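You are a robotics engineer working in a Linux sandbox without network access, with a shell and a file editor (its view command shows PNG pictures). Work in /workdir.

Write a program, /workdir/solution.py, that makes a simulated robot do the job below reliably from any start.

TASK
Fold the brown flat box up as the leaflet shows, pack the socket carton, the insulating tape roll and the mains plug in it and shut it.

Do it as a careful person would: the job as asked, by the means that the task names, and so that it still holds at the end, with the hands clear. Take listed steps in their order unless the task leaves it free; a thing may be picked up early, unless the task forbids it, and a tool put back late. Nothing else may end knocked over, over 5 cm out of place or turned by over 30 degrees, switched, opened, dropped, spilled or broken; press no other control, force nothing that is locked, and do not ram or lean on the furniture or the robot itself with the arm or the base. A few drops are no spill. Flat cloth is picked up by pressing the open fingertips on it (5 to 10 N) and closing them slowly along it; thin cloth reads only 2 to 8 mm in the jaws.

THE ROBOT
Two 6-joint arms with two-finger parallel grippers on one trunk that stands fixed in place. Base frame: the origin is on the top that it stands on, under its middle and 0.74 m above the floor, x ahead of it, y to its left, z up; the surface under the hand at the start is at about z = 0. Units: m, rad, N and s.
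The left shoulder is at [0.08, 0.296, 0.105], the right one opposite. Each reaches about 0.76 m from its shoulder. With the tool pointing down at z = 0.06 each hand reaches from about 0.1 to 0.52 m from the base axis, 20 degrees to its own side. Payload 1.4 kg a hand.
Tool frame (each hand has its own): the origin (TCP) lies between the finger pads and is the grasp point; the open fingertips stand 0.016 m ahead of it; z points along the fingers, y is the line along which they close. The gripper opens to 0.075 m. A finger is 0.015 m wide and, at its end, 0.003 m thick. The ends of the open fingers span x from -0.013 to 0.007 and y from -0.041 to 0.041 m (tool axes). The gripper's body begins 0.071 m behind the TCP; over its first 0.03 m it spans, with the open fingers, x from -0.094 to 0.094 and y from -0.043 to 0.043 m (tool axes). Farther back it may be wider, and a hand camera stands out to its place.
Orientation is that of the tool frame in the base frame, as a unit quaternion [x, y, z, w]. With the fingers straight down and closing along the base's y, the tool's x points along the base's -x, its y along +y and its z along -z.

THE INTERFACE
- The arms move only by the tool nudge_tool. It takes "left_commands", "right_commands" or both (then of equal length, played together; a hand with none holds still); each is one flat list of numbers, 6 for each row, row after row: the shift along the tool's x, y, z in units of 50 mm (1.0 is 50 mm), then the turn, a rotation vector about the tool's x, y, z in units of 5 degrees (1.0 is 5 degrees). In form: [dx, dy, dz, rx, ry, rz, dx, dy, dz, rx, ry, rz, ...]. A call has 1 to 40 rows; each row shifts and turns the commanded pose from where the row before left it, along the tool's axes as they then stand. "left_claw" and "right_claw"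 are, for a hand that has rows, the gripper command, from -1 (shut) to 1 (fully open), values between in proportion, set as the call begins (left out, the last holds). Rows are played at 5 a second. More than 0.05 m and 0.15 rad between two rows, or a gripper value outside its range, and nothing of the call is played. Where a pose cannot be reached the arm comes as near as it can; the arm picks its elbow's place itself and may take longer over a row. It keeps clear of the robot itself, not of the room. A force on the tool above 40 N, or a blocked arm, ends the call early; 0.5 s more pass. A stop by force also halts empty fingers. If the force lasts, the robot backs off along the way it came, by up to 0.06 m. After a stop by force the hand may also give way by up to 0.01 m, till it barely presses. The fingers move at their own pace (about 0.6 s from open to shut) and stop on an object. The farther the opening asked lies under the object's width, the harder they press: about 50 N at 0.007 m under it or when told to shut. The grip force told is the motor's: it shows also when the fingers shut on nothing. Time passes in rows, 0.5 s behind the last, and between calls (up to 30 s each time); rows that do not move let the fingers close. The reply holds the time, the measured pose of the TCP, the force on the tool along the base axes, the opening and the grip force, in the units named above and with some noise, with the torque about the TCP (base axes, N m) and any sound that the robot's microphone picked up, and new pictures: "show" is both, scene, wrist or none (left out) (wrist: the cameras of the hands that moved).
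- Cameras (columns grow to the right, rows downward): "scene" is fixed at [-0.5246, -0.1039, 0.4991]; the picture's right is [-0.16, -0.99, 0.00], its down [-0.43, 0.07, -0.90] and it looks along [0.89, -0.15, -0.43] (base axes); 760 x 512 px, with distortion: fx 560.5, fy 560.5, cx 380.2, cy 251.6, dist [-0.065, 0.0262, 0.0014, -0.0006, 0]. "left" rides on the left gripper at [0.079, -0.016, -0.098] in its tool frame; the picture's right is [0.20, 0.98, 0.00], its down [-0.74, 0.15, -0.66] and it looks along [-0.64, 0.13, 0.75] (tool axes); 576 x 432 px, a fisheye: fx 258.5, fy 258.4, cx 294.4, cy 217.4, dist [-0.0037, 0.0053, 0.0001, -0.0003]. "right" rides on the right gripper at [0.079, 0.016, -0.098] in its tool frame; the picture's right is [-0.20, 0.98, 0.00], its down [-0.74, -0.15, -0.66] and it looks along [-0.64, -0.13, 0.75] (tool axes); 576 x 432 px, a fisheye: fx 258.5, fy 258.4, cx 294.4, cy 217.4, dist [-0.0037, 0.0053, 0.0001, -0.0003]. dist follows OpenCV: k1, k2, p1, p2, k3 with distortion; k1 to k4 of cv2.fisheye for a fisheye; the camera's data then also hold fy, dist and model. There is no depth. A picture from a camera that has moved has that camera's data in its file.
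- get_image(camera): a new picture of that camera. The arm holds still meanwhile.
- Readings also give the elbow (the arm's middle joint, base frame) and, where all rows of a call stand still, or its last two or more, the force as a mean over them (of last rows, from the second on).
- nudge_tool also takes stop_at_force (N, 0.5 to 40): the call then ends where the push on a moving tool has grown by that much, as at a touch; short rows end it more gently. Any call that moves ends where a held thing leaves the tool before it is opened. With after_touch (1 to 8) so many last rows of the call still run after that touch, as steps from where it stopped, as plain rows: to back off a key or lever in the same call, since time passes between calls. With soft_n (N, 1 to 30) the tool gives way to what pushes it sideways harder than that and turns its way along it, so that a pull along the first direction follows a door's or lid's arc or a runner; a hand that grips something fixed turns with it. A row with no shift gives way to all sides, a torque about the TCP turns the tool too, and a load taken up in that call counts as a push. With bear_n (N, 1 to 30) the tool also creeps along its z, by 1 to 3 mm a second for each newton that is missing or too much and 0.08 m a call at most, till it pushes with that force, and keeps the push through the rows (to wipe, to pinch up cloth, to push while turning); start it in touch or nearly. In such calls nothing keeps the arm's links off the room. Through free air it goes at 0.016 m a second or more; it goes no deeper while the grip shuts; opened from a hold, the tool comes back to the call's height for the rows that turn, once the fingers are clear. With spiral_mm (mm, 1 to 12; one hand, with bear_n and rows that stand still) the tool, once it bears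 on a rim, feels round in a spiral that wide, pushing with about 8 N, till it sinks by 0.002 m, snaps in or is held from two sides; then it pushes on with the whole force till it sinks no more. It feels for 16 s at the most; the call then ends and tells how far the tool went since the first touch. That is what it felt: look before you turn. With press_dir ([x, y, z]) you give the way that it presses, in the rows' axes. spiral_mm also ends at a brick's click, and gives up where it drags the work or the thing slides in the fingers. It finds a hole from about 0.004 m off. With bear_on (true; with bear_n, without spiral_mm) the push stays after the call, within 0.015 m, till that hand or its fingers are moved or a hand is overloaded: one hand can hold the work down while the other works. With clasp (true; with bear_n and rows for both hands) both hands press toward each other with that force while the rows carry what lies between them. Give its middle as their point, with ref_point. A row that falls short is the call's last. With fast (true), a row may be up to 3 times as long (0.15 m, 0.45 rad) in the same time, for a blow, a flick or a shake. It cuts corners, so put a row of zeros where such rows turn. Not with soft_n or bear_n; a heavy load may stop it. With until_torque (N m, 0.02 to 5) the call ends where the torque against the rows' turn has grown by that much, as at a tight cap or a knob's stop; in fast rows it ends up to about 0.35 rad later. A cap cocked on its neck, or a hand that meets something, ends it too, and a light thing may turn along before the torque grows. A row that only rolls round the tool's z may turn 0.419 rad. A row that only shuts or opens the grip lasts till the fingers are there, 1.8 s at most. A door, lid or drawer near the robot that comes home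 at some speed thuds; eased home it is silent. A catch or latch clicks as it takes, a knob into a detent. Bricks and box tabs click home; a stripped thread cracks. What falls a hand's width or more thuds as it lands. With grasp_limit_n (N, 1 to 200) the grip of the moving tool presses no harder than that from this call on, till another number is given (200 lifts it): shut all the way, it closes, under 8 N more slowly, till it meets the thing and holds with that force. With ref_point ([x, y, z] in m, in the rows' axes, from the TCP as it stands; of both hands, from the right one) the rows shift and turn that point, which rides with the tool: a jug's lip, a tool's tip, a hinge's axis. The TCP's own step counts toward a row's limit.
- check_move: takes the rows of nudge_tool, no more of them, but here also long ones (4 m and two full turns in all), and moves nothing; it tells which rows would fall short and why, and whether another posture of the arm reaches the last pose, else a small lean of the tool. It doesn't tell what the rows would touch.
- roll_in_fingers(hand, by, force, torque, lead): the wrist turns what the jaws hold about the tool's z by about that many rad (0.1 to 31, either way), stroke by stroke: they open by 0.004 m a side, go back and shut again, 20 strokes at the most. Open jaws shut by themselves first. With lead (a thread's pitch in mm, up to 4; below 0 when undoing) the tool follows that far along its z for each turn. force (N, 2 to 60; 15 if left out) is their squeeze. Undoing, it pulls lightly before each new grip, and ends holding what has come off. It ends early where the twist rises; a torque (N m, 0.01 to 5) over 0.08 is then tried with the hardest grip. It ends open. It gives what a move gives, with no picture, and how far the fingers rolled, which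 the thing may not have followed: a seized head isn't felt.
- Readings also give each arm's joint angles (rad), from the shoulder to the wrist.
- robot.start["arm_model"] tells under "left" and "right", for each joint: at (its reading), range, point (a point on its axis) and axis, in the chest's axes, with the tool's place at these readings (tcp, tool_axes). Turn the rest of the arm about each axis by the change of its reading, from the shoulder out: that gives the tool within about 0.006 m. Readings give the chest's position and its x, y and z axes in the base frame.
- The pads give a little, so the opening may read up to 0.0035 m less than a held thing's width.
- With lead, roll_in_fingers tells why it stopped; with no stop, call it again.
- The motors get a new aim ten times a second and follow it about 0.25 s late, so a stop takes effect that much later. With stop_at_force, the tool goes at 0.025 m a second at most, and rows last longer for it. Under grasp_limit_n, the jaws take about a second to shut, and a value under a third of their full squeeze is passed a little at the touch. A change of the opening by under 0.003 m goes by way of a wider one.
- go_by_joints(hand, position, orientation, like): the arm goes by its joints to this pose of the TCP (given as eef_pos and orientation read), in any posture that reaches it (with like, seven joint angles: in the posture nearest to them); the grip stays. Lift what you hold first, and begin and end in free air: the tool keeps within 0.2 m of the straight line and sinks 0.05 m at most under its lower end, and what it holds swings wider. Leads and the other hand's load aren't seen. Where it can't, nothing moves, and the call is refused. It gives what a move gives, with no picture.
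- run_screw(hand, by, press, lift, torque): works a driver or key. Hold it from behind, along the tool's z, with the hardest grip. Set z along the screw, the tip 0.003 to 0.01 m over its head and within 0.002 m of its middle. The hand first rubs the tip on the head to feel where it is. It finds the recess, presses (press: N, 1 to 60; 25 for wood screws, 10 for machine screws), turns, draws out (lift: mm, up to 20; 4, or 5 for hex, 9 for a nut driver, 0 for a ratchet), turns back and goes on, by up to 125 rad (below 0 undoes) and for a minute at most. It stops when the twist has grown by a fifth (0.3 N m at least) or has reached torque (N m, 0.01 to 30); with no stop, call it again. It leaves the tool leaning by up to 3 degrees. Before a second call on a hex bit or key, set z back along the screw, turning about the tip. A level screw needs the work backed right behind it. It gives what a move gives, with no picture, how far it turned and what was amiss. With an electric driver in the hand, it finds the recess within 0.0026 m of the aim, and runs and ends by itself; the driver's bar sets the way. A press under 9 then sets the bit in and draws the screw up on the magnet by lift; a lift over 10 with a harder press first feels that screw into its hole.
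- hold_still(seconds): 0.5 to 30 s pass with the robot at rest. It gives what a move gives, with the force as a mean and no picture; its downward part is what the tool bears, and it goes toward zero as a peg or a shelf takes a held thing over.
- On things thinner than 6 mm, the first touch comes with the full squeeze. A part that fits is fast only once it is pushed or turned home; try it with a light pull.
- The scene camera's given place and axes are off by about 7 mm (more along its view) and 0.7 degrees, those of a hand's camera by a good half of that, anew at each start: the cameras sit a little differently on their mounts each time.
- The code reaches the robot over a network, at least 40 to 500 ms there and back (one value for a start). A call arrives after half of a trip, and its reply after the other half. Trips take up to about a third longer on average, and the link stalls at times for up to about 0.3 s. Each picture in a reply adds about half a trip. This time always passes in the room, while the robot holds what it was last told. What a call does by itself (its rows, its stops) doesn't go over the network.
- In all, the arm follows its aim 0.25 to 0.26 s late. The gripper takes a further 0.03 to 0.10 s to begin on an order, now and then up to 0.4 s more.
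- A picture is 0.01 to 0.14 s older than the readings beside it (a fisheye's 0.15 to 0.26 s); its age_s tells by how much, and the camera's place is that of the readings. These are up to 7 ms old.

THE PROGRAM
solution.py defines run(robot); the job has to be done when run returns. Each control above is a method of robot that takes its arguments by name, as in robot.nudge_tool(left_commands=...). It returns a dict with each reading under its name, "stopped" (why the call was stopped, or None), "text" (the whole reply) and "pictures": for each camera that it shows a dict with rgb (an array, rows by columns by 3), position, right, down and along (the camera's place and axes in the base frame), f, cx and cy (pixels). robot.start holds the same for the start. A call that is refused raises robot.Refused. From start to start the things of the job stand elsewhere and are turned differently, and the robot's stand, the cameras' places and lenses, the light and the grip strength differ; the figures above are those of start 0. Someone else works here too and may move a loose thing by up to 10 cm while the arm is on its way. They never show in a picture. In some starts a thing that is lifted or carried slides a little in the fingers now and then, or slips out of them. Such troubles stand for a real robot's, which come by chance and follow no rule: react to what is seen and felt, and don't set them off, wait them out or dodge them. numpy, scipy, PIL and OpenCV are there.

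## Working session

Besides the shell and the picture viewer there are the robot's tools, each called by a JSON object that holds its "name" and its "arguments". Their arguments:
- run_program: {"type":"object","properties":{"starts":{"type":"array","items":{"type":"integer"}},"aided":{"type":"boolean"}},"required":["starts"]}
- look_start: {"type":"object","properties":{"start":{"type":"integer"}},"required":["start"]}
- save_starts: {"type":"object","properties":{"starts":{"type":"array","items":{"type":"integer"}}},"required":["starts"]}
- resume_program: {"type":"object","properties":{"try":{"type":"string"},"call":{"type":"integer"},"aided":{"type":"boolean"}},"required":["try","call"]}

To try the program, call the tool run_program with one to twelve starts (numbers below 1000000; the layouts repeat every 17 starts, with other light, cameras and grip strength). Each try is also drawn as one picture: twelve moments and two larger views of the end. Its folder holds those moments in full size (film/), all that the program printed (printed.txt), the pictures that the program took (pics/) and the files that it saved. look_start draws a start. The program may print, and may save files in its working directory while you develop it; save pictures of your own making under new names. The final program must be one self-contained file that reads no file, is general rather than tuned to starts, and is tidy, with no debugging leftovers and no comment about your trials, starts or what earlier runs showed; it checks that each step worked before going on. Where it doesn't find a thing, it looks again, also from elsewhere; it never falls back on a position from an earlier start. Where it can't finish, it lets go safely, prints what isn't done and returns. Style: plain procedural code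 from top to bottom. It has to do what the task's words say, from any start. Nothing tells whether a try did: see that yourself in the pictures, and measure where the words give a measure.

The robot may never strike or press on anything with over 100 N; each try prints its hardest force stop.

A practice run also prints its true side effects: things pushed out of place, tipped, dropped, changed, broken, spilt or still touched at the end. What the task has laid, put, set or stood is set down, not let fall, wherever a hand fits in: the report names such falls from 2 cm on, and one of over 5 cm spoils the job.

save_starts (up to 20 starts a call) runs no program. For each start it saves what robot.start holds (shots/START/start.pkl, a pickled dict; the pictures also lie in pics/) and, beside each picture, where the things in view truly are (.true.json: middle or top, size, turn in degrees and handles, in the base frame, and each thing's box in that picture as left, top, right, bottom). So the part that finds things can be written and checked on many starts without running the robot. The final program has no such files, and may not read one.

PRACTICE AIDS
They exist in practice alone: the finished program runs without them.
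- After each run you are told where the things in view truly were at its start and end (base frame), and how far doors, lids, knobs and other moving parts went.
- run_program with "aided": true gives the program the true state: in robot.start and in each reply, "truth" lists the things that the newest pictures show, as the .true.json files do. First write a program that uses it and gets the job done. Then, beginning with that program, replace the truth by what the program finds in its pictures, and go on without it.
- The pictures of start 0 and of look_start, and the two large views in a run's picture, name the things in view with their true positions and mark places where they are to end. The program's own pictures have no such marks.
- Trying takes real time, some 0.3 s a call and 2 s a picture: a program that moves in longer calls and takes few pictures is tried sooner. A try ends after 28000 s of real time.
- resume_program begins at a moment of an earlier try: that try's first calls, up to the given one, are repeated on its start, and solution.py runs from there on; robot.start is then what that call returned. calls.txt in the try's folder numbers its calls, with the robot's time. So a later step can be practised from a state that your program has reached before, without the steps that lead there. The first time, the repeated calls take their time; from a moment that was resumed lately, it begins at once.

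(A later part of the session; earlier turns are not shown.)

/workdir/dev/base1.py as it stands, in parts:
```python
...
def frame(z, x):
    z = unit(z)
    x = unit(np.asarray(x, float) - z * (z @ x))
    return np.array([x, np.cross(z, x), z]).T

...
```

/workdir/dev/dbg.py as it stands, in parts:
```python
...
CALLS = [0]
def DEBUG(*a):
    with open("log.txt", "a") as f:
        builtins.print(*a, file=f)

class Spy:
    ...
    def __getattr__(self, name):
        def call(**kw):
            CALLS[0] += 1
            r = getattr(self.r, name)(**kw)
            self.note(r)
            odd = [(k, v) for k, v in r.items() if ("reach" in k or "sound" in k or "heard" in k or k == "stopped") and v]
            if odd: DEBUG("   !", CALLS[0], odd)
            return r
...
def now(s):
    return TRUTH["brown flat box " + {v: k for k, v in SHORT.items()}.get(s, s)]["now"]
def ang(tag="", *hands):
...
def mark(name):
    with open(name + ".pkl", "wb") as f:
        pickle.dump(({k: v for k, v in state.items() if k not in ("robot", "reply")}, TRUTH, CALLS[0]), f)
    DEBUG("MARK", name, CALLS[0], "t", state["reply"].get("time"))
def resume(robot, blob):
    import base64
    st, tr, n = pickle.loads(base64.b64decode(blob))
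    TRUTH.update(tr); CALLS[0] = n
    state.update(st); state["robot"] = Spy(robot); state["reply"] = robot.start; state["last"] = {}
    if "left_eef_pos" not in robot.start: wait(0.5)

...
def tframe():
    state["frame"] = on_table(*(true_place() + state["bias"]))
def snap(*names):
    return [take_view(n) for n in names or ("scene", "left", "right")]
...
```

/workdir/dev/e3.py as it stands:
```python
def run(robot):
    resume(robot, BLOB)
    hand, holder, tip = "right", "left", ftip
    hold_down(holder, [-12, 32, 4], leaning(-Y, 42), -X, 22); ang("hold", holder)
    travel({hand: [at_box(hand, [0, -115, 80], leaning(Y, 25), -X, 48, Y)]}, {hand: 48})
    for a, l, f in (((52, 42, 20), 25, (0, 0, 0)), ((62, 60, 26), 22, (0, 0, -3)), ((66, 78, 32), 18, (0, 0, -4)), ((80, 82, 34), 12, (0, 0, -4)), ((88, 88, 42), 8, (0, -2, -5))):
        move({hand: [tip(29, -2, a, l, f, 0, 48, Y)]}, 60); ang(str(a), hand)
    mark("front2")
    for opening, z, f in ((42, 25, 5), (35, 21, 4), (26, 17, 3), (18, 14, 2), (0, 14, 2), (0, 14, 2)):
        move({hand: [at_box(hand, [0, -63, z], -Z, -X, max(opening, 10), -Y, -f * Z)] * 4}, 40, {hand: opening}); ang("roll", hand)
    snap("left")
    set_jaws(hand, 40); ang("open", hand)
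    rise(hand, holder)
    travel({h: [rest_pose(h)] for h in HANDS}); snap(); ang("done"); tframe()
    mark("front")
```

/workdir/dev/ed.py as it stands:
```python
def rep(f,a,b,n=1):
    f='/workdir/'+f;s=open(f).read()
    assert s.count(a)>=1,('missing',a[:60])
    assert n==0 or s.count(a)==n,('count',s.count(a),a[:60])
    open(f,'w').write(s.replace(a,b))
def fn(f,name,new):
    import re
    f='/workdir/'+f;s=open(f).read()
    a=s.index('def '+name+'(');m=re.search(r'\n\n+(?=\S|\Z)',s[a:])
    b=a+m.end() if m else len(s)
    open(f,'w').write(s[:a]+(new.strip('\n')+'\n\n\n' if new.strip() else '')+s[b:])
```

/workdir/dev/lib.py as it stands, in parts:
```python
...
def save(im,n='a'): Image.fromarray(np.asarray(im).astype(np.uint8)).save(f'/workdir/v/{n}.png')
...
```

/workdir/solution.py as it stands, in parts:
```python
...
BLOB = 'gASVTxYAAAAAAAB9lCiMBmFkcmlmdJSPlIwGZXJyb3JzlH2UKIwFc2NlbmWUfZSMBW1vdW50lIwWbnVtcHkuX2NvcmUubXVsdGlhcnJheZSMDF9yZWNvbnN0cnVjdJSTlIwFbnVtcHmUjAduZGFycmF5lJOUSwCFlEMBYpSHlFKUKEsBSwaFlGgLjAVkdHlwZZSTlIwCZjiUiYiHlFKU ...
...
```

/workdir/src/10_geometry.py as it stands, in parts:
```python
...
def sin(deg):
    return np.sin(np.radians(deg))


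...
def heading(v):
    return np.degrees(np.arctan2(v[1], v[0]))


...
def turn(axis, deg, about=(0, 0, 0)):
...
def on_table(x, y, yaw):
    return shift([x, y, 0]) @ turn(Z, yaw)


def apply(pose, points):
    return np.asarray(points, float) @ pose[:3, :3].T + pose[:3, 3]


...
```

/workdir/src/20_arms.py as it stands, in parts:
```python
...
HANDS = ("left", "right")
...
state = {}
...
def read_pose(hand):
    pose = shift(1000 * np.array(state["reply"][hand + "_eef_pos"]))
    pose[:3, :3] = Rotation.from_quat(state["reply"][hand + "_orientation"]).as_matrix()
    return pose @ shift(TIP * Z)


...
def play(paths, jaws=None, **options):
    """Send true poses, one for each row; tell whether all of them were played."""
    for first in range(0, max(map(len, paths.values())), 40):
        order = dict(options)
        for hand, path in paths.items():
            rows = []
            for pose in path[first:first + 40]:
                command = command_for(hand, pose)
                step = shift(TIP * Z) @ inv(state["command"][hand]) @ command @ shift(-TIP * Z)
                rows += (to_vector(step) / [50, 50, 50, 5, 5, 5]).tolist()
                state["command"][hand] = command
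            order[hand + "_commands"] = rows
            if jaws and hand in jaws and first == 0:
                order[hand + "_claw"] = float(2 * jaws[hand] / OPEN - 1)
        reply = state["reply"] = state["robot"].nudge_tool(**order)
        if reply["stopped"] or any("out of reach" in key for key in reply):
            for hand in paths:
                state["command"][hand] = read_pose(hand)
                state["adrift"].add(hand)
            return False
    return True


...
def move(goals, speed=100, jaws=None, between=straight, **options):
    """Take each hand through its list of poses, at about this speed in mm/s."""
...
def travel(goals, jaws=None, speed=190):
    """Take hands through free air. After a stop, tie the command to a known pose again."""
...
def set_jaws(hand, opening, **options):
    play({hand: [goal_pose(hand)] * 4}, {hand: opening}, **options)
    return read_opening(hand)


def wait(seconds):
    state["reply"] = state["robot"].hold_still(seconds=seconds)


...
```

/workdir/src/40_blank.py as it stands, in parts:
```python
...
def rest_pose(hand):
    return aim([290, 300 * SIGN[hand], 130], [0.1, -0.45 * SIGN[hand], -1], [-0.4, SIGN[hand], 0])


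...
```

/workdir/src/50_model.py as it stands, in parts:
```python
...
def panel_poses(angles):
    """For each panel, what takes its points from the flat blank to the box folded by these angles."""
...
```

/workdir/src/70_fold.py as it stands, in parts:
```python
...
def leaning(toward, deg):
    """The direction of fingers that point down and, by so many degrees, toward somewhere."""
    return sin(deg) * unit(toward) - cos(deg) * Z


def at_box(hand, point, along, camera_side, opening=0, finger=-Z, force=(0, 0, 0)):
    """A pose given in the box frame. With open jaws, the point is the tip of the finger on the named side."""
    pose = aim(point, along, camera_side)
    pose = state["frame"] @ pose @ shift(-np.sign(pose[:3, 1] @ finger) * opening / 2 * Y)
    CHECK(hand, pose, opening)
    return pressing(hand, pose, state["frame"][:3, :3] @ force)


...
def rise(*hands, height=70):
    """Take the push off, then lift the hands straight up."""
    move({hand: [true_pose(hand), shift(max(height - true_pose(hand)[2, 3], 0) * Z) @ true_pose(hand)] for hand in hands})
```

{"name": "resume_program", "arguments": {"try": "032_start2", "call": 169, "aided": true}}

```text
start 2: the program ran to its end; ended at 332 s after 21 calls; force stops 0; side effects: none; picture: runs/033_start2/film.png
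truly, at the start (base frame, m): brown flat box middle [0.275, -0.038, 0.002], turned 93.0 degrees; socket carton middle [0.197, -0.431, 0.013], turned -90.0 degrees; brown flat box inside top [0.273, -0.038, 0.003], turned 93.0 degrees; insulating tape roll middle [0.09, 0.14, 0.009], turned -172.0 degrees; mains plug middle [0.232, 0.222, 0.01], turned 81.0 degrees; brown flat box left front ear middle [0.367, -0.147, 0.002], turned to -0.0 degrees (shut 90.0, open 0.0); brown flat box left side middle [0.28, -0.152, 0.002], turned to 0.0 degrees (shut 90.0, open 0.0); brown flat box right front ear middle [0.356, 0.081, 0.002], turned to -0.0 degrees (shut 90.0, open 0.0); brown flat box left back ear middle [0.197, -0.155, 0.002], turned to 0.0 degrees (shut 90.0, open 0.0); brown flat box right side middle [0.269, 0.076, 0.002], turned to 0.0 degrees (shut 90.0, open 0.0); brown flat box wall top middle [0.385, -0.032, 0.002], turned to -0.0 degrees (shut 90.0, open 0.0); brown flat box inner wall middle [0.41, -0.031, 0.002], turned to -0.0 degrees (shut 90.0, open 0.0); brown flat box front wall middle [0.359, -0.033, 0.002], turned to -0.0 degrees (shut 90.0, open 0.0); brown flat box right back ear middle [0.186, 0.072, 0.002], turned to 0.0 degrees (shut 90.0, open 0.0); brown flat box left lid wing middle [0.114, -0.149, 0.002], turned to 0.0 degrees (shut 90.0, open 0.0); brown flat box back wall middle [0.191, -0.042, 0.002], turned to -0.0 degrees (shut 90.0, open 0.0)
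truly, at the end (base frame, m): brown flat box middle [0.275, -0.036, 0.002], turned 0.0 degrees; socket carton middle [0.197, -0.431, 0.013], turned -90.0 degrees; brown flat box inside top [0.275, -0.035, 0.003], turned 0.0 degrees; insulating tape roll middle [0.098, 0.199, 0.009], turned -125.0 degrees; mains plug middle [0.268, 0.254, 0.01], turned 90.0 degrees; brown flat box lid flap middle [0.277, 0.201, 0.002], turned to 0.1 degrees (shut 90.0, open 0.0); brown flat box wall top middle [0.275, -0.125, 0.04], turned to 52.4 degrees (shut 90.0, open 0.0); brown flat box inner wall middle [0.275, -0.105, 0.055], turned to 45.3 degrees (shut 90.0, open 0.0); brown flat box lid middle [0.276, 0.127, 0.002], turned to -0.2 degrees (shut 90.0, open 0.0); brown flat box front wall middle [0.275, -0.112, 0.019], turned to 51.8 degrees (shut 90.0, open 0.0); brown flat box right lid wing middle [0.38, 0.129, 0.002], turned to 0.1 degrees (shut 90.0, open 0.0); brown flat box right front ear middle [0.342, -0.099, 0.028], turned to 80.8 degrees (shut 90.0, open 0.0); brown flat box left front ear middle [0.208, -0.098, 0.028], turned to 81.8 degrees (shut 90.0, open 0.0); brown flat box left lid wing middle [0.173, 0.13, 0.002], turned to 0.2 degrees (shut 90.0, open 0.0); brown flat box back wall middle [0.276, 0.048, 0.002], turned to 0.2 degrees (shut 90.0, open 0.0); brown flat box right side middle [0.37, -0.037, 0.024], turned to 81.7 degrees (shut 90.0, open 0.0)
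truly, parts that move: brown flat box left front ear turns from 90 (shut) to 0 (open) degrees: -0 at the start, -0 to 116.4 on the way, 81.8 at the end; brown flat box left side turns from 90 (shut) to 0 (open) degrees: 0 at the start, 0 to 91.8 on the way, 82 at the end; brown flat box right front ear turns from 90 (shut) to 0 (open) degrees: -0 at the start, -0 to 116.3 on the way, 80.8 at the end; brown flat box left back ear turns from 90 (shut) to 0 (open) degrees: 0 at the start, 0 to 87.6 on the way, 87.3 at the end; brown flat box right side turns from 90 (shut) to 0 (open) degrees: 0 at the start, 0 to 90.2 on the way, 81.7 at the end; brown flat box wall top turns from 90 (shut) to 0 (open) degrees: -0 at the start, -0 to 97.5 on the way, 52.4 at the end; brown flat box inner wall turns from 90 (shut) to 0 (open) degrees: -0 at the start, -0.3 to 82.4 on the way, 45.3 at the end; brown flat box front wall turns from 90 (shut) to 0 (open) degrees: -0 at the start, -0 to 93.8 on the way, 51.8 at the end
```

```bash
cd /workdir; ./lg
```

```text
== 033_start2
171 hold l[-15 37 -1.7] F[-1 5 24] o0.0 | Ls=82 Rs=82 Lf=82 Rf=81 Lb=88 Rb=88 fw=52 wt=42 iw=20 ([0.278, -0.037, 0.001], 0.0, 0)
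173 (52, 42, 20) r[-1 -101 64.1] F[-1 -2 -0] o47.9 |  
174 (62, 60, 26) r[-3 -83 54.9] F[1 -2 2] o47.9 | fw=59 wt=59 iw=26 
175 (66, 78, 32) r[-2 -69 46.2] F[0 -1 4] o47.9 | Lf=91 Rf=92 fw=69 wt=68 iw=30 
176 (80, 82, 34) r[-2 -54 41.0] F[-4 -3 3] o47.9 | Ls=86 Rs=86 Lf=111 Rf=111 fw=87 
177 (88, 88, 42) r[-2 -51 37.8] F[3 0 12] o48.0 | Ls=89 Rs=89 Lf=116 Rf=116 fw=92 
MARK front2 177 t 316.0
178 roll r[-2 -44 34.4] F[-0 -3 8] o42.0 | Ls=92 Rs=88 Lf=106 Rf=92 fw=90 wt=73 iw=38 
179 roll r[-2 -47 23.3] F[1 -0 5] o35.5 | Ls=89 Rs=89 Lf=93 wt=89 iw=42 
180 roll r[-2 -52 20.6] F[2 1 6] o25.4 | Lf=91 Rf=90 wt=98 iw=48 ([0.278, -0.038, 0.001], 0.0, 0)
181 roll r[-2 -55 20.8] F[-1 -1 5] o19.3 | Lf=90 iw=61 
182 roll r[-2 -56 20.9] F[-1 -1 7] o16.3 | wt=82 iw=81 
183 roll r[-2 -56 20.9] F[1 -1 7] o15.8 |  
185 open r[-3 -56 22.6] F[1 0 0] o39.7 | fw=87 wt=75 iw=68 
190 done | Ls=82? Rs=82 Lf=82 Rf=81 fw=52 wt=52 iw=45 ([0.275, -0.036, 0.002], 0.0, 0)
MARK front 190 t 332.2
```

```bash
cd /workdir/dev; ls ../runs/033_start2/pics; grep -n "" ../runs/033_start2/calls.txt | sed -n '180,186p' | cut -c1-400; python3 - <<'E'
exec(open('lib.py').read())
f=sorted(glob.glob('/workdir/runs/033_start2/pics/*left.png'))[0]
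im=np.array(Image.open(f).convert('RGB'))
save(cv2.resize(im[0:300,0:330],None,fx=3,fy=3,interpolation=cv2.INTER_CUBIC))
E
```

```text
205_right.json
205_right.png
221_left.json
221_left.png
226_scene.json
226_scene.png
227_left.json
227_left.png
228_right.json
228_right.png
180:180 320.5 s nudge_tool
181:181 321.9 s nudge_tool
182:182 323.2 s nudge_tool
183:183 324.6 s nudge_tool
184:184 324.6 s get_image
185:185 327.1 s nudge_tool
186:186 329.4 s nudge_tool
```

View /workdir/v/a.png

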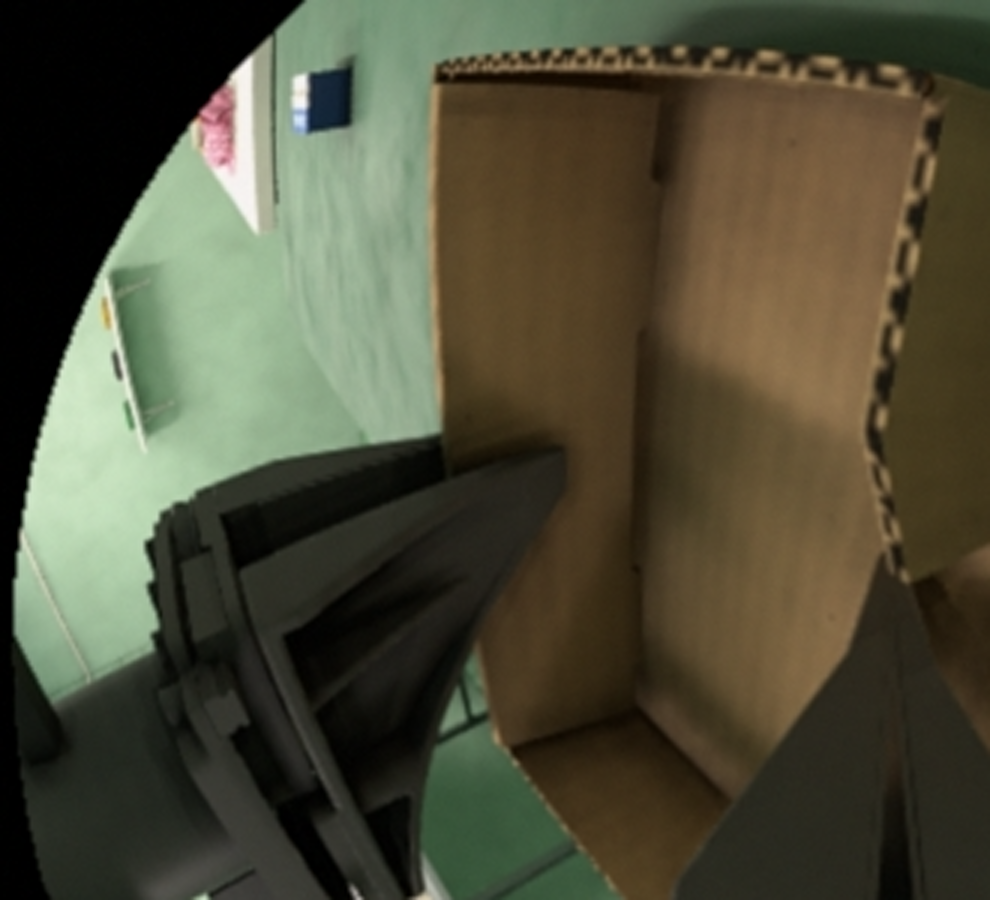

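```bash
cd /workdir/dev; python3 - <<'E'
open('e3.py','w').write('''def run(robot):
    resume(robot, BLOB)
    hand, holder, tip = "right", "left", ftip
    for opening, z, f in ((44, 24, 6), (38, 18, 8), (31, 12, 9), (25, 7, 9), (25, 7, 0), (0, 7, 0), (0, 7, 0)):
        move({hand: [at_box(hand, [0, -63, z], -Z, -X, max(opening, 10), -Y, -f * Z)] * 4}, 40, {hand: opening}); ang("roll", hand)
    snap("left")
    set_jaws(hand, 40); ang("open", hand)
    rise(hand, holder)
    travel({h: [rest_pose(h)] for h in HANDS}); snap(); ang("done"); tframe()
    mark("front")
''')
E
cd ..; ./mk dev/e3.py runs/033_start2/front2.pkl
```

```text
(no output)
```

{"name": "resume_program", "arguments": {"try": "033_start2", "call": 177, "aided": true}}

```text
start 2: the program ran to its end; ended at 336 s after 15 calls; force stops 0; side effects: spares box front is still touched; spares box inner is still touched; spares box left dust is still touched; picture: runs/034_start2/film.png
truly, at the start (base frame, m): brown flat box middle [0.275, -0.038, 0.002], turned 93.0 degrees; socket carton middle [0.197, -0.431, 0.013], turned -90.0 degrees; brown flat box inside top [0.273, -0.038, 0.003], turned 93.0 degrees; insulating tape roll middle [0.09, 0.14, 0.009], turned -172.0 degrees; mains plug middle [0.232, 0.222, 0.01], turned 81.0 degrees; brown flat box left front ear middle [0.367, -0.147, 0.002], turned to -0.0 degrees (shut 90.0, open 0.0); brown flat box left side middle [0.28, -0.152, 0.002], turned to 0.0 degrees (shut 90.0, open 0.0); brown flat box right front ear middle [0.356, 0.081, 0.002], turned to -0.0 degrees (shut 90.0, open 0.0); brown flat box left back ear middle [0.197, -0.155, 0.002], turned to 0.0 degrees (shut 90.0, open 0.0); brown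 flat box right side middle [0.269, 0.076, 0.002], turned to 0.0 degrees (shut 90.0, open 0.0); brown flat box wall top middle [0.385, -0.032, 0.002], turned to -0.0 degrees (shut 90.0, open 0.0); brown flat box inner wall middle [0.41, -0.031, 0.002], turned to -0.0 degrees (shut 90.0, open 0.0); brown flat box front wall middle [0.359, -0.033, 0.002], turned to -0.0 degrees (shut 90.0, open 0.0); brown flat box right back ear middle [0.186, 0.072, 0.002], turned to 0.0 degrees (shut 90.0, open 0.0); brown flat box left lid wing middle [0.114, -0.149, 0.002], turned to 0.0 degrees (shut 90.0, open 0.0); brown flat box back wall middle [0.191, -0.042, 0.002], turned to -0.0 degrees (shut 90.0, open 0.0)
truly, at the end (base frame, m): brown flat box middle [0.264, -0.265, 0.125], turned 45.0 degrees; socket carton middle [0.197, -0.431, 0.013], turned -90.0 degrees; brown flat box inside top [0.263, -0.264, 0.127], turned 45.0 degrees; insulating tape roll middle [0.098, 0.199, 0.009], turned -125.0 degrees; mains plug middle [0.268, 0.254, 0.01], turned 90.0 degrees; brown flat box front wall middle [0.304, -0.31, 0.155], turned to 86.4 degrees (shut 90.0, open 0.0); brown flat box inner wall middle [0.292, -0.299, 0.161], turned to 95.3 degrees (shut 90.0, open 0.0); brown flat box wall top middle [0.299, -0.309, 0.179], turned to 54.3 degrees (shut 90.0, open 0.0); brown flat box left front ear middle [0.256, -0.351, 0.148], turned to 89.3 degrees (shut 90.0, open 0.0); brown flat box left side middle [0.196, -0.33, 0.138], turned to 89.0 degrees (shut 90.0, open 0.0); brown flat box right side middle [0.326, -0.201, 0.158], turned to 89.0 degrees (shut 90.0, open 0.0); brown flat box left back ear middle [0.173, -0.269, 0.134], turned to 87.0 degrees (shut 90.0, open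 0.0); brown flat box right back ear middle [0.267, -0.177, 0.148], turned to 87.8 degrees (shut 90.0, open 0.0); brown flat box back wall middle [0.206, -0.205, 0.115], turned to -1.4 degrees (shut 90.0, open 0.0); brown flat box lid middle [0.152, -0.149, 0.103], turned to -0.7 degrees (shut 90.0, open 0.0); brown flat box left lid wing middle [0.077, -0.219, 0.091], turned to 0.1 degrees (shut 90.0, open 0.0)
truly, parts that move: brown flat box left front ear turns from 90 (shut) to 0 (open) degrees: -0 at the start, -0 to 116.4 on the way, 89.3 at the end; brown flat box left side turns from 90 (shut) to 0 (open) degrees: 0 at the start, 0 to 91.8 on the way, 89 at the end; brown flat box right front ear turns from 90 (shut) to 0 (open) degrees: -0 at the start, -0 to 116.3 on the way, 89.3 at the end; brown flat box left back ear turns from 90 (shut) to 0 (open) degrees: 0 at the start, 0 to 87.5 on the way, 87 at the end; brown flat box right side turns from 90 (shut) to 0 (open) degrees: 0 at the start, 0 to 89.2 on the way, 89 at the end; brown flat box wall top turns from 90 (shut) to 0 (open) degrees: -0 at the start, -0 to 89 on the way, 54.3 at the end; brown flat box inner wall turns from 90 (shut) to 0 (open) degrees: -0 at the start, -0 to 108.1 on the way, 95.3 at the end; brown flat box front wall turns from 90 (shut) to 0 (open) degrees: -0 at the start, -0 to 91.6 on the way, 86.4 at the end
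```

```bash
cd /workdir; ./lg
```

```text
== 034_start2
178 roll r[-3 -45 35.0] F[-0 -3 10] o44.1 | Ls=92 Rs=88 Lf=108 Rf=94 Lb=88 Rb=88 fw=91 wt=72 iw=38 
179 roll r[-2 -44 32.9] F[1 -0 15] o39.3 | Lf=107 wt=69 iw=45 
180 roll r[-5 -52 2.2] F[-0 0 3] o30.9 | Ls=89 Rs=89 Lf=89 Rf=89 fw=88 wt=87 iw=65 ([0.278, -0.038, 0.001], 0.0, 0)
   ! 181 [('stopped', 'stopped in row 4 (right hand): the held thing left the tool; the commanded pose is now the measured one')]
181 roll r[-5 -53 2.9] F[0 -0 0] o28.2 | wt=89 ([0.278, -0.039, 0.002], 0.0, 0)
182 roll r[-2 -51 3.7] F[5 4 -0] o27.8 | wt=87 iw=69 ([0.281, -0.038, 0.002], 0.0, 0)
183 roll r[-1 -58 4.6] F[-1 0 -0] o8.7 | fw=90 wt=72 iw=108 ([0.281, -0.034, 0.003], 0.0, 0)
184 roll r[-1 -58 4.6] F[-1 1 -0] o8.7 |  
186 open r[-1 -57 5.4] F[0 1 -0] o39.9 | fw=83 wt=49 iw=82 ([0.282, -0.046, 0.002], 0.0, 0)
192 done | fw=86 wt=54 iw=95 ([0.264, -0.265, 0.125], 45.0, 9)
MARK front 192 t 335.5
```

```bash
cd /workdir/dev; python3 - <<'E'
open('e3.py','w').write('''def run(robot):
    resume(robot, BLOB)
    hand, holder, tip = "right", "left", ftip
    state["command"][hand] = read_pose(hand)
    for opening, z, f, g in ((27, 12, 0, 200), (0, 12, 0, 200), (0, 12, 0, 200), (0, 12, 0, 12), (0, 8, 10, 12), (0, 6, 20, 12), (0, 6, 28, 12), (0, 6, 20, 5), (0, 6, 0, 5)):
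        move({hand: [at_box(hand, [0, -58, z], -Z, -X, force=-f * Z)] * 4}, 40, {hand: opening}, grasp_limit_n=g); ang("roll", hand)
    DEBUG(state["reply"]["text"])
    snap("left")
    set_jaws(hand, 40, grasp_limit_n=200); ang("open", hand)
    if now("wt") > 80:
        rise(hand, holder)
        travel({h: [rest_pose(h)] for h in HANDS}); snap(); ang("done"); tframe()
    mark("front")
''')
E
cd ..; ./mk dev/e3.py runs/033_start2/front2.pkl
```

```text
(no output)
```

{"name": "resume_program", "arguments": {"try": "034_start2", "call": 181, "aided": true}}

```text
start 2: the program ran to its end; ended at 340 s after 11 calls; force stops 0; side effects: none; picture: runs/035_start2/film.png
truly, at the start (base frame, m): brown flat box middle [0.275, -0.038, 0.002], turned 93.0 degrees; socket carton middle [0.197, -0.431, 0.013], turned -90.0 degrees; brown flat box inside top [0.273, -0.038, 0.003], turned 93.0 degrees; insulating tape roll middle [0.09, 0.14, 0.009], turned -172.0 degrees; mains plug middle [0.232, 0.222, 0.01], turned 81.0 degrees; brown flat box left front ear middle [0.367, -0.147, 0.002], turned to -0.0 degrees (shut 90.0, open 0.0); brown flat box left side middle [0.28, -0.152, 0.002], turned to 0.0 degrees (shut 90.0, open 0.0); brown flat box right front ear middle [0.356, 0.081, 0.002], turned to -0.0 degrees (shut 90.0, open 0.0); brown flat box left back ear middle [0.197, -0.155, 0.002], turned to 0.0 degrees (shut 90.0, open 0.0); brown flat box right side middle [0.269, 0.076, 0.002], turned to 0.0 degrees (shut 90.0, open 0.0); brown flat box wall top middle [0.385, -0.032, 0.002], turned to -0.0 degrees (shut 90.0, open 0.0); brown flat box inner wall middle [0.41, -0.031, 0.002], turned to -0.0 degrees (shut 90.0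, open 0.0); brown flat box front wall middle [0.359, -0.033, 0.002], turned to -0.0 degrees (shut 90.0, open 0.0); brown flat box right back ear middle [0.186, 0.072, 0.002], turned to 0.0 degrees (shut 90.0, open 0.0); brown flat box left lid wing middle [0.114, -0.149, 0.002], turned to 0.0 degrees (shut 90.0, open 0.0); brown flat box back wall middle [0.191, -0.042, 0.002], turned to -0.0 degrees (shut 90.0, open 0.0)
truly, at the end (base frame, m): brown flat box middle [0.282, -0.038, 0.002], turned 0.0 degrees; socket carton middle [0.197, -0.431, 0.013], turned -90.0 degrees; brown flat box inside top [0.282, -0.036, 0.003], turned 0.0 degrees; insulating tape roll middle [0.098, 0.199, 0.009], turned -125.0 degrees; mains plug middle [0.268, 0.254, 0.01], turned 90.0 degrees; brown flat box front wall middle [0.282, -0.099, 0.024], turned to 89.7 degrees (shut 90.0, open 0.0); brown flat box inner wall middle [0.282, -0.092, 0.026], turned to 106.4 degrees (shut 90.0, open 0.0); brown flat box wall top middle [0.282, -0.096, 0.048], turned to 72.3 degrees (shut 90.0, open 0.0); brown flat box back wall middle [0.283, 0.047, 0.002], turned to -0.1 degrees (shut 90.0, open 0.0); brown flat box left back ear middle [0.216, 0.022, 0.025], turned to 87.0 degrees (shut 90.0, open 0.0); brown flat box left front ear middle [0.219, -0.096, 0.025], turned to 89.6 degrees (shut 90.0, open 0.0); brown flat box right back ear middle [0.349, 0.021, 0.025], turned to 87.9 degrees (shut 90.0, open 0.0); brown flat box left side middle [0.19, -0.037, 0.024], turned to 88.4 degrees (shut 90.0, open 0.0); brown flat box right side middle [0.375, -0.038, 0.024], turned to 88.4 degrees (shut 90.0, open 0.0); brown flat box lid middle [0.283, 0.126, 0.002], turned to 0.1 degrees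 (shut 90.0, open 0.0); brown flat box left lid wing middle [0.179, 0.129, 0.002], turned to 0.2 degrees (shut 90.0, open 0.0)
truly, parts that move: brown flat box left front ear turns from 90 (shut) to 0 (open) degrees: -0 at the start, -0 to 116.4 on the way, 89.6 at the end; brown flat box left side turns from 90 (shut) to 0 (open) degrees: 0 at the start, 0 to 91.8 on the way, 88.4 at the end; brown flat box right front ear turns from 90 (shut) to 0 (open) degrees: -0 at the start, -0 to 116.3 on the way, 89.6 at the end; brown flat box left back ear turns from 90 (shut) to 0 (open) degrees: 0 at the start, 0 to 87.5 on the way, 87 at the end; brown flat box right side turns from 90 (shut) to 0 (open) degrees: 0 at the start, 0 to 89.2 on the way, 88.4 at the end; brown flat box wall top turns from 90 (shut) to 0 (open) degrees: -0 at the start, -0 to 89 on the way, 72.3 at the end; brown flat box inner wall turns from 90 (shut) to 0 (open) degrees: -0 at the start, -0 to 109.1 on the way, 106.4 at the end; brown flat box front wall turns from 90 (shut) to 0 (open) degrees: -0 at the start, -0 to 91.6 on the way, 89.7 at the end
```

```bash
cd /workdir; ./lg
```

```text
== 035_start2
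178 roll r[-1 -58 8.2] F[-5 -4 -2] o26.1 | Ls=89 Rs=89 Lf=90 Rf=90 Lb=87 Rb=88 fw=88 wt=86 iw=72 ([0.282, -0.043, 0.004], 0.0, 1)
179 roll r[-1 -60 8.7] F[-7 -4 -2] o8.9 | fw=90 wt=71 iw=109 ([0.282, -0.037, 0.005], 0.0, 1)
180 roll r[-1 -60 8.8] F[-2 -1 -3] o8.9 |  
181 roll r[-1 -60 8.8] F[-2 -1 -3] o8.9 |  
182 roll r[-1 -61 3.7] F[-2 -0 8] o8.9 |  ([0.282, -0.037, 0.002], 0.0, 0)
183 roll r[-1 -62 3.0] F[3 2 18] o8.9 |  
184 roll r[-2 -62 1.7] F[-0 1 24] o8.9 | wt=73 
185 roll r[-1 -62 2.7] F[0 0 17] o8.9 | iw=108 
186 roll r[-0 -60 4.9] F[-1 -0 -1] o8.9 |  
time: 338.1
left_eef_pos: [0.2628, -0.0007, 0.026]
left_orientation: [0.032, 0.918, -0.394, 0.024]
left_ft_force: [-1.5, 0.2, 0.6]
left_mean force: [-0.73, 0.71, 1.14]
left_wrist_torque: [-0.17, 0.0, 0.01]
left_opening: 0.0001
left_grasp_force: 40.0
left_joint angles: [0.642, 0.183, 0.0, 2.309, 0.072, 0.963, 0.757]
left_elbow: [0.1142, 0.2604, 0.3632]
right_eef_pos: [0.2789, -0.0931, 0.023]
right_orientation: [0.002, 1.0, 0.001, -0.003]
right_ft_force: [-1.1, -0.5, -1.2]
right_mean force: [-2.33, -1.51, -0.98]
right_wrist_torque: [-0.01, 0.01, -0.02]
right_opening: 0.0089
right_grasp_force: 38.3
right_joint angles: [0.663, 0.312, 0.0, 1.876, 0.956, 1.564, 0.667]
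right_elbow: [0.1403, -0.2399, 0.3556]
right joints allow a turn about the tool's z of: [1.396, -2.793]
chest position: [0.0, -0.0002, 0.1051]
chest axes: [[1.0, 0.0, 0.0], [0.0, 1.0, 0.0], [0.0, 0.0, 1.0]]
188 open r[-0 -60 5.0] F[-0 -1 -0] o39.6 |  ([0.282, -0.038, 0.002], 0.0, 0)
MARK front 188 t 339.7
```

```bash
cd /workdir/dev; python3 - <<'E'
from ed import *
rep('dev/dbg.py','''("reach" in k or "sound" in k or "heard" in k or k == "stopped") and v]''','''not k.startswith(("left_", "right_", "chest", "time", "text", "pictures", "truth", "left joints", "right joints")) and v]''')
open('e3.py','w').write('''def run(robot):
    resume(robot, BLOB)
    hand, holder, tip = "right", "left", ftip
    state["command"][hand] = read_pose(hand); tframe()
    for opening in (8, 8, 11.2):
        set_jaws(hand, opening); ang("o %s %s" % (opening, state["reply"]["right_grasp_force"]), hand)
    rise(holder, height=65)
    move({holder: [at_box(holder, [-45, y, z], leaning(-Y, 62), -X, force=-f * Z) for y, z, f in ((0, 65, 0), (-56, 60, 0), (-56, 50, 0))]}); ang("over", holder)
    for f in (8, 16, 24):
        move({holder: [at_box(holder, [-45, -56, 48], leaning(-Y, 62), -X, force=-f * Z)]}); ang("press", holder)
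    snap("left")
    rise(holder)
    set_jaws(hand, 40); ang("open", hand)
    if now("wt") > 80:
        travel({holder: [rest_pose(holder)]})
        rise(hand)
        travel({h: [rest_pose(h)] for h in HANDS}); snap(); ang("done"); tframe()
    mark("front")
''')
E
cd ..; ./mk dev/e3.py runs/033_start2/front2.pkl
```

```text
(no output)
```

{"name": "resume_program", "arguments": {"try": "034_start2", "call": 184, "aided": true}}

```text
start 2: the program ran to its end; ended at 345 s after 11 calls; force stops 0; side effects: none; picture: runs/036_start2/film.png
truly, at the start (base frame, m): brown flat box middle [0.275, -0.038, 0.002], turned 93.0 degrees; socket carton middle [0.197, -0.431, 0.013], turned -90.0 degrees; brown flat box inside top [0.273, -0.038, 0.003], turned 93.0 degrees; insulating tape roll middle [0.09, 0.14, 0.009], turned -172.0 degrees; mains plug middle [0.232, 0.222, 0.01], turned 81.0 degrees; brown flat box left front ear middle [0.367, -0.147, 0.002], turned to -0.0 degrees (shut 90.0, open 0.0); brown flat box left side middle [0.28, -0.152, 0.002], turned to 0.0 degrees (shut 90.0, open 0.0); brown flat box right front ear middle [0.356, 0.081, 0.002], turned to -0.0 degrees (shut 90.0, open 0.0); brown flat box left back ear middle [0.197, -0.155, 0.002], turned to 0.0 degrees (shut 90.0, open 0.0); brown flat box right side middle [0.269, 0.076, 0.002], turned to 0.0 degrees (shut 90.0, open 0.0); brown flat box wall top middle [0.385, -0.032, 0.002], turned to -0.0 degrees (shut 90.0, open 0.0); brown flat box inner wall middle [0.41, -0.031, 0.002], turned to -0.0 degrees (shut 90.0, open 0.0); brown flat box front wall middle [0.359, -0.033, 0.002], turned to -0.0 degrees (shut 90.0, open 0.0); brown flat box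 right back ear middle [0.186, 0.072, 0.002], turned to 0.0 degrees (shut 90.0, open 0.0); brown flat box left lid wing middle [0.114, -0.149, 0.002], turned to 0.0 degrees (shut 90.0, open 0.0); brown flat box back wall middle [0.191, -0.042, 0.002], turned to -0.0 degrees (shut 90.0, open 0.0)
truly, at the end (base frame, m): brown flat box middle [0.284, -0.04, 0.002], turned 0.0 degrees; socket carton middle [0.197, -0.431, 0.013], turned -90.0 degrees; brown flat box inside top [0.284, -0.038, 0.003], turned 0.0 degrees; insulating tape roll middle [0.098, 0.199, 0.009], turned -125.0 degrees; mains plug middle [0.268, 0.254, 0.01], turned 90.0 degrees; brown flat box inner wall middle [0.284, -0.095, 0.026], turned to 106.1 degrees (shut 90.0, open 0.0); brown flat box front wall middle [0.284, -0.102, 0.024], turned to 89.7 degrees (shut 90.0, open 0.0); brown flat box wall top middle [0.284, -0.099, 0.048], turned to 72.6 degrees (shut 90.0, open 0.0); brown flat box left front ear middle [0.22, -0.099, 0.025], turned to 89.7 degrees (shut 90.0, open 0.0); brown flat box left side middle [0.191, -0.041, 0.024], turned to 88.3 degrees (shut 90.0, open 0.0); brown flat box right side middle [0.376, -0.04, 0.024], turned to 88.4 degrees (shut 90.0, open 0.0); brown flat box left back ear middle [0.217, 0.019, 0.025], turned to 87.1 degrees (shut 90.0, open 0.0); brown flat box right back ear middle [0.35, 0.019, 0.025], turned to 87.9 degrees (shut 90.0, open 0.0); brown flat box back wall middle [0.283, 0.044, 0.002], turned to 0.0 degrees (shut 90.0, open 0.0); brown flat box lid middle [0.283, 0.123, 0.002], turned to -0.0 degrees (shut 90.0, open 0.0); brown flat box left lid wing middle [0.179, 0.125, 0.002], turned to 0.2 degrees (shut 90.0, open 0.0)
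truly, parts that move: brown flat box left front ear turns from 90 (shut) to 0 (open) degrees: -0 at the start, -0 to 116.4 on the way, 89.7 at the end; brown flat box left side turns from 90 (shut) to 0 (open) degrees: 0 at the start, 0 to 91.8 on the way, 88.3 at the end; brown flat box right front ear turns from 90 (shut) to 0 (open) degrees: -0 at the start, -0 to 116.3 on the way, 89.7 at the end; brown flat box left back ear turns from 90 (shut) to 0 (open) degrees: 0 at the start, 0 to 87.5 on the way, 87.1 at the end; brown flat box right side turns from 90 (shut) to 0 (open) degrees: 0 at the start, 0 to 89.2 on the way, 88.4 at the end; brown flat box wall top turns from 90 (shut) to 0 (open) degrees: -0 at the start, -0 to 89 on the way, 72.6 at the end; brown flat box inner wall turns from 90 (shut) to 0 (open) degrees: -0 at the start, -0 to 109.2 on the way, 106.1 at the end; brown flat box front wall turns from 90 (shut) to 0 (open) degrees: -0 at the start, -0 to 91.6 on the way, 89.7 at the end
```

```bash
cd /workdir; ./lg
```

```text
== 036_start2
178 o 8 52.4 r[-4 -61 4.7] F[-0 0 -0] o8.5 | Ls=88 Rs=88 Lf=90 Rf=90 Lb=87 Rb=88 fw=90 wt=72 iw=108 ([0.281, -0.034, 0.003], 0.0, 0)
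179 o 8 52.7 r[-4 -61 4.7] F[-1 0 -0] o8.5 |  
180 o 11.2 0.0 r[-3 -61 4.8] F[0 1 0] o11.2 | wt=70 ([0.282, -0.036, 0.002], 0.0, 0)
   ? left [-45. -56.  60.] other hand -4
   ? left [-45. -56.  50.] other hand -4
182 over l[-42 -67 152.3] F[-4 5 0] o0.1 |  
   ? left [-45. -56.  48.] other hand -4
183 press l[-41 -68 142.5] F[-1 3 6] o0.1 |  ([0.283, -0.037, 0.002], 0.0, 0)
   ? left [-45. -56.  48.] other hand -3
184 press l[-41 -69 137.6] F[-0 5 13] o0.1 | wt=72 iw=106 ([0.283, -0.04, 0.002], 0.0, 0)
   ? left [-45. -56.  48.] other hand -2
185 press l[-41 -70 131.8] F[-4 9 18] o0.1 |  ([0.284, -0.04, 0.002], 0.0, 0)
188 open r[-2 -63 4.6] F[0 0 -1] o39.7 |  
MARK front 188 t 344.6
```

```bash
cd /workdir/dev; python3 - <<'E'
from ed import *
rep('src/20_arms.py','''            for hand in paths:
                state["command"][hand] = read_pose(hand)''','''            for hand in HANDS if reply["stopped"] else paths:
                state["command"][hand] = read_pose(hand)''')
open('e3.py','w').write('''def run(robot):
    resume(robot, BLOB)
    CALLS[0] = 192
    hand, holder, tip = "right", "left", ftip
    state["command"][holder] = read_pose(holder); state["adrift"] = set(HANDS); tframe()
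    rise(hand, holder)
    travel({holder: [at_box(holder, [-10, 40, 70], leaning(-Y, 50), -X)], hand: [at_box(hand, [0, -55, 70], -Z, -X)]}, {hand: 0}); ang("free")
    snap("left")
    for f in (0, 10, 20, 30):
        move({hand: [at_box(hand, [0, -55.5, 50], -Z, -X, force=-f * Z)]}, 50); ang("press", hand)
    snap("left")
    rise(hand); wait(3); ang("after")
    travel({h: [rest_pose(h)] for h in HANDS}); snap(); ang("done"); tframe()
    mark("front")
''')
E
cd ..; ./mk dev/e3.py runs/035_start2/front.pkl; tail -2 runs/035_start2/calls.txt
```

```text
191 338.1 s get_image
192 339.7 s nudge_tool
```

{"name": "resume_program", "arguments": {"try": "035_start2", "call": 192, "aided": true}}

```text
start 2: the program ran to its end; ended at 356 s after 16 calls; force stops 0; side effects: none; picture: runs/037_start2/film.png
truly, at the start (base frame, m): brown flat box middle [0.275, -0.038, 0.002], turned 93.0 degrees; socket carton middle [0.197, -0.431, 0.013], turned -90.0 degrees; brown flat box inside top [0.273, -0.038, 0.003], turned 93.0 degrees; insulating tape roll middle [0.09, 0.14, 0.009], turned -172.0 degrees; mains plug middle [0.232, 0.222, 0.01], turned 81.0 degrees; brown flat box left front ear middle [0.367, -0.147, 0.002], turned to -0.0 degrees (shut 90.0, open 0.0); brown flat box left side middle [0.28, -0.152, 0.002], turned to 0.0 degrees (shut 90.0, open 0.0); brown flat box right front ear middle [0.356, 0.081, 0.002], turned to -0.0 degrees (shut 90.0, open 0.0); brown flat box left back ear middle [0.197, -0.155, 0.002], turned to 0.0 degrees (shut 90.0, open 0.0); brown flat box right side middle [0.269, 0.076, 0.002], turned to 0.0 degrees (shut 90.0, open 0.0); brown flat box wall top middle [0.385, -0.032, 0.002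], turned to -0.0 degrees (shut 90.0, open 0.0); brown flat box inner wall middle [0.41, -0.031, 0.002], turned to -0.0 degrees (shut 90.0, open 0.0); brown flat box front wall middle [0.359, -0.033, 0.002], turned to -0.0 degrees (shut 90.0, open 0.0); brown flat box right back ear middle [0.186, 0.072, 0.002], turned to 0.0 degrees (shut 90.0, open 0.0); brown flat box left lid wing middle [0.114, -0.149, 0.002], turned to 0.0 degrees (shut 90.0, open 0.0); brown flat box back wall middle [0.191, -0.042, 0.002], turned to -0.0 degrees (shut 90.0, open 0.0)
truly, at the end (base frame, m): brown flat box middle [0.282, -0.038, 0.002], turned 0.0 degrees; socket carton middle [0.197, -0.431, 0.013], turned -90.0 degrees; brown flat box inside top [0.282, -0.036, 0.003], turned 0.0 degrees; insulating tape roll middle [0.098, 0.199, 0.009], turned -125.0 degrees; mains plug middle [0.268, 0.254, 0.01], turned 90.0 degrees; brown flat box lid flap middle [0.283, 0.2, 0.002], turned to -0.0 degrees (shut 90.0, open 0.0); brown flat box lid middle [0.283, 0.126, 0.002], turned to 0.1 degrees (shut 90.0, open 0.0); brown flat box wall top middle [0.282, -0.096, 0.047], turned to 84.9 degrees (shut 90.0, open 0.0); brown flat box front wall middle [0.282, -0.1, 0.024], turned to 89.4 degrees (shut 90.0, open 0.0); brown flat box inner wall middle [0.282, -0.092, 0.025], turned to 94.2 degrees (shut 90.0, open 0.0); brown flat box right lid wing middle [0.386, 0.128, 0.002], turned to 0.2 degrees (shut 90.0, open 0.0); brown flat box left lid wing middle [0.179, 0.129, 0.002], turned to 0.2 degrees (shut 90.0, open 0.0); brown flat box back wall middle [0.283, 0.047, 0.002], turned to -0.2 degrees (shut 90.0, open 0.0); brown flat box right side middle [0.374, -0.038, 0.024],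 turned to 88.9 degrees (shut 90.0, open 0.0); brown flat box left side middle [0.19, -0.037, 0.024], turned to 88.9 degrees (shut 90.0, open 0.0); brown flat box right back ear middle [0.349, 0.021, 0.025], turned to 87.9 degrees (shut 90.0, open 0.0)
truly, parts that move: brown flat box left front ear turns from 90 (shut) to 0 (open) degrees: -0 at the start, -0 to 116.4 on the way, 89.6 at the end; brown flat box left side turns from 90 (shut) to 0 (open) degrees: 0 at the start, 0 to 91.8 on the way, 88.9 at the end; brown flat box right front ear turns from 90 (shut) to 0 (open) degrees: -0 at the start, -0 to 116.3 on the way, 89.6 at the end; brown flat box left back ear turns from 90 (shut) to 0 (open) degrees: 0 at the start, 0 to 87.5 on the way, 87 at the end; brown flat box right side turns from 90 (shut) to 0 (open) degrees: 0 at the start, 0 to 89.2 on the way, 88.9 at the end; brown flat box wall top turns from 90 (shut) to 0 (open) degrees: -0 at the start, -0 to 89 on the way, 84.9 at the end; brown flat box inner wall turns from 90 (shut) to 0 (open) degrees: -0 at the start, -0 to 109.1 on the way, 94.2 at the end; brown flat box front wall turns from 90 (shut) to 0 (open) degrees: -0 at the start, -0 to 91.6 on the way, 89.4 at the end
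```

```bash
cd /workdir; ./lg
```

```text
== 037_start2
196 free | Ls=88 Rs=88 Lf=90 Rf=90 Lb=87 Rb=88 fw=90 wt=72 iw=106 
198 press r[-0 -56 52.2] F[-6 -4 -1] o0.2 |  
199 press r[-1 -58 47.5] F[4 4 7] o0.2 | wt=78 iw=101 
   ! 200 [('heard', 'click, click')]
200 press r[-1 -58 46.2] F[0 2 16] o0.2 | wt=81 iw=98 
201 press r[-3 -59 43.8] F[1 2 24] o0.2 | wt=84 iw=95 
204 after |  
208 done |  
MARK front 208 t 356.2
```

```bash
cd /workdir/dev; cat >> steps.py <<'E'
def place_of(frame):
    return np.r_[frame[:2, 3], heading(frame[:3, 0])]

def back():
    hand, holder = "left", "right"
    def grip(z, tilt=0, f=0):
        T = turn(X, tilt, (0, -63, 0))
        return at_box(holder, apply(T, [-20, -58, z]), -T[:3, 2], -X, force=-f * Z)
    travel({holder: [grip(65)]}, {holder: 40})
    move({holder: [grip(14)]}); set_jaws(holder, 0); ang("grip", holder)
    state["frame"] = on_table(278, -110, 0)
    move({holder: [grip(15), grip(14, 8)]}, 60); ang("tilt", holder)
    def tip(r, lift, a, push=0):
        P = panel_poses({"back wall": a})["back wall"]
        return at_box(hand, apply(P, [-10, 61.5 + r, lift]), leaning(-Y, 55), -X, force=push * P[:3, 2])
    travel({hand: [tip(225, 50, 0)]}, {hand: 0})
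    move({hand: [tip(220, 5, 0), tip(182, 5, 0)]}); ang("under", hand)
    move({holder: [grip(14, 0, 8)], hand: [tip(180, 0, 8)]}, 40); ang("down", hand)
    for a in (20, 40, 60, 80, 97):
        move({hand: [tip(178, -2, a, 1)]}); ang(str(a), hand)
    move({hand: [tip(178, -4, a) for a in (80, 60, 35)] + [tip(225, 0, 30)]}); ang("rel", hand)
    move({holder: [grip(14)]}); set_jaws(holder, 40); rise(holder); snap(); ang("done"); tframe()
    mark("back")

def lidparts():
    hand, holder = "left", "right"
    def press(a, f=0, lift=4):
        P = panel_poses({"back wall": a})["lid"]
        return at_box(holder, apply(P, [0, 160, lift]), leaning(Y, 15), -X, force=-f * Z)
    a0 = now("bw")
    travel({holder: [press(a0, 0, 40)]}, {holder: 0})
    move({holder: [press(a) for a in np.linspace(a0, 12, 5)]}, 50); ang("tipped", holder)
    for name in ("right wing", "left wing", "flap"):
        def tip(a, back=0, lift=-2, push=0, up=0):
            P = panel_poses({name: a})[name]
            s = 1 if name[0] == "r" else -1
            p = [-5, 249, lift] if name == "flap" else [s * 115, np.interp(a, [30, 90], [193, 185]), lift - 4 * sin(a)]
            return at_box(hand, apply(P, p) + back * Y + up * Z, leaning(-Y, np.interp(a, [90, 170], [56, 48])), -X, force=push * P[:3, 2])
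        move({hand: [tip(0, 85 if name != "flap" else 35, 3, 0, 50), tip(0, 85 if name != "flap" else 35, 5), tip(0, 0, 4)]}); ang("under", hand)
        move({holder: [press(0), press(0, 27)]}, 50); ang("flat", holder); snap("left")
        for a, f in ((35, 4), (65, 4), (95, 4), (130, 4), (170, 6)):
            move({hand: [tip(a, push=f)]}, 60); ang(str(a), hand)
        move({hand: [tip(a, lift=-4) for a in (140, 110, 80, 55)] + [tip(55, 30, up=40)]}); ang("rel", hand)
        move({holder: [press(0), press(12)]}, 50)
    move({hand: [rest_pose(hand)]})
    move({holder: [press(a) for a in np.linspace(12, a0 + 5, 5)] + [press(a0, 0, 40)]}, 50)
    travel({h: [rest_pose(h)] for h in HANDS}); snap(); ang("done"); tframe()
    mark("parts")

E
cat > e3.py <<'E'
def run(robot):
    resume(robot, BLOB)
    back(); lidparts()
E
cd ..; ./mk dev/e3.py runs/037_start2/front.pkl; tail -1 runs/037_start2/calls.txt
```

```text
208 356.4 s get_image
```

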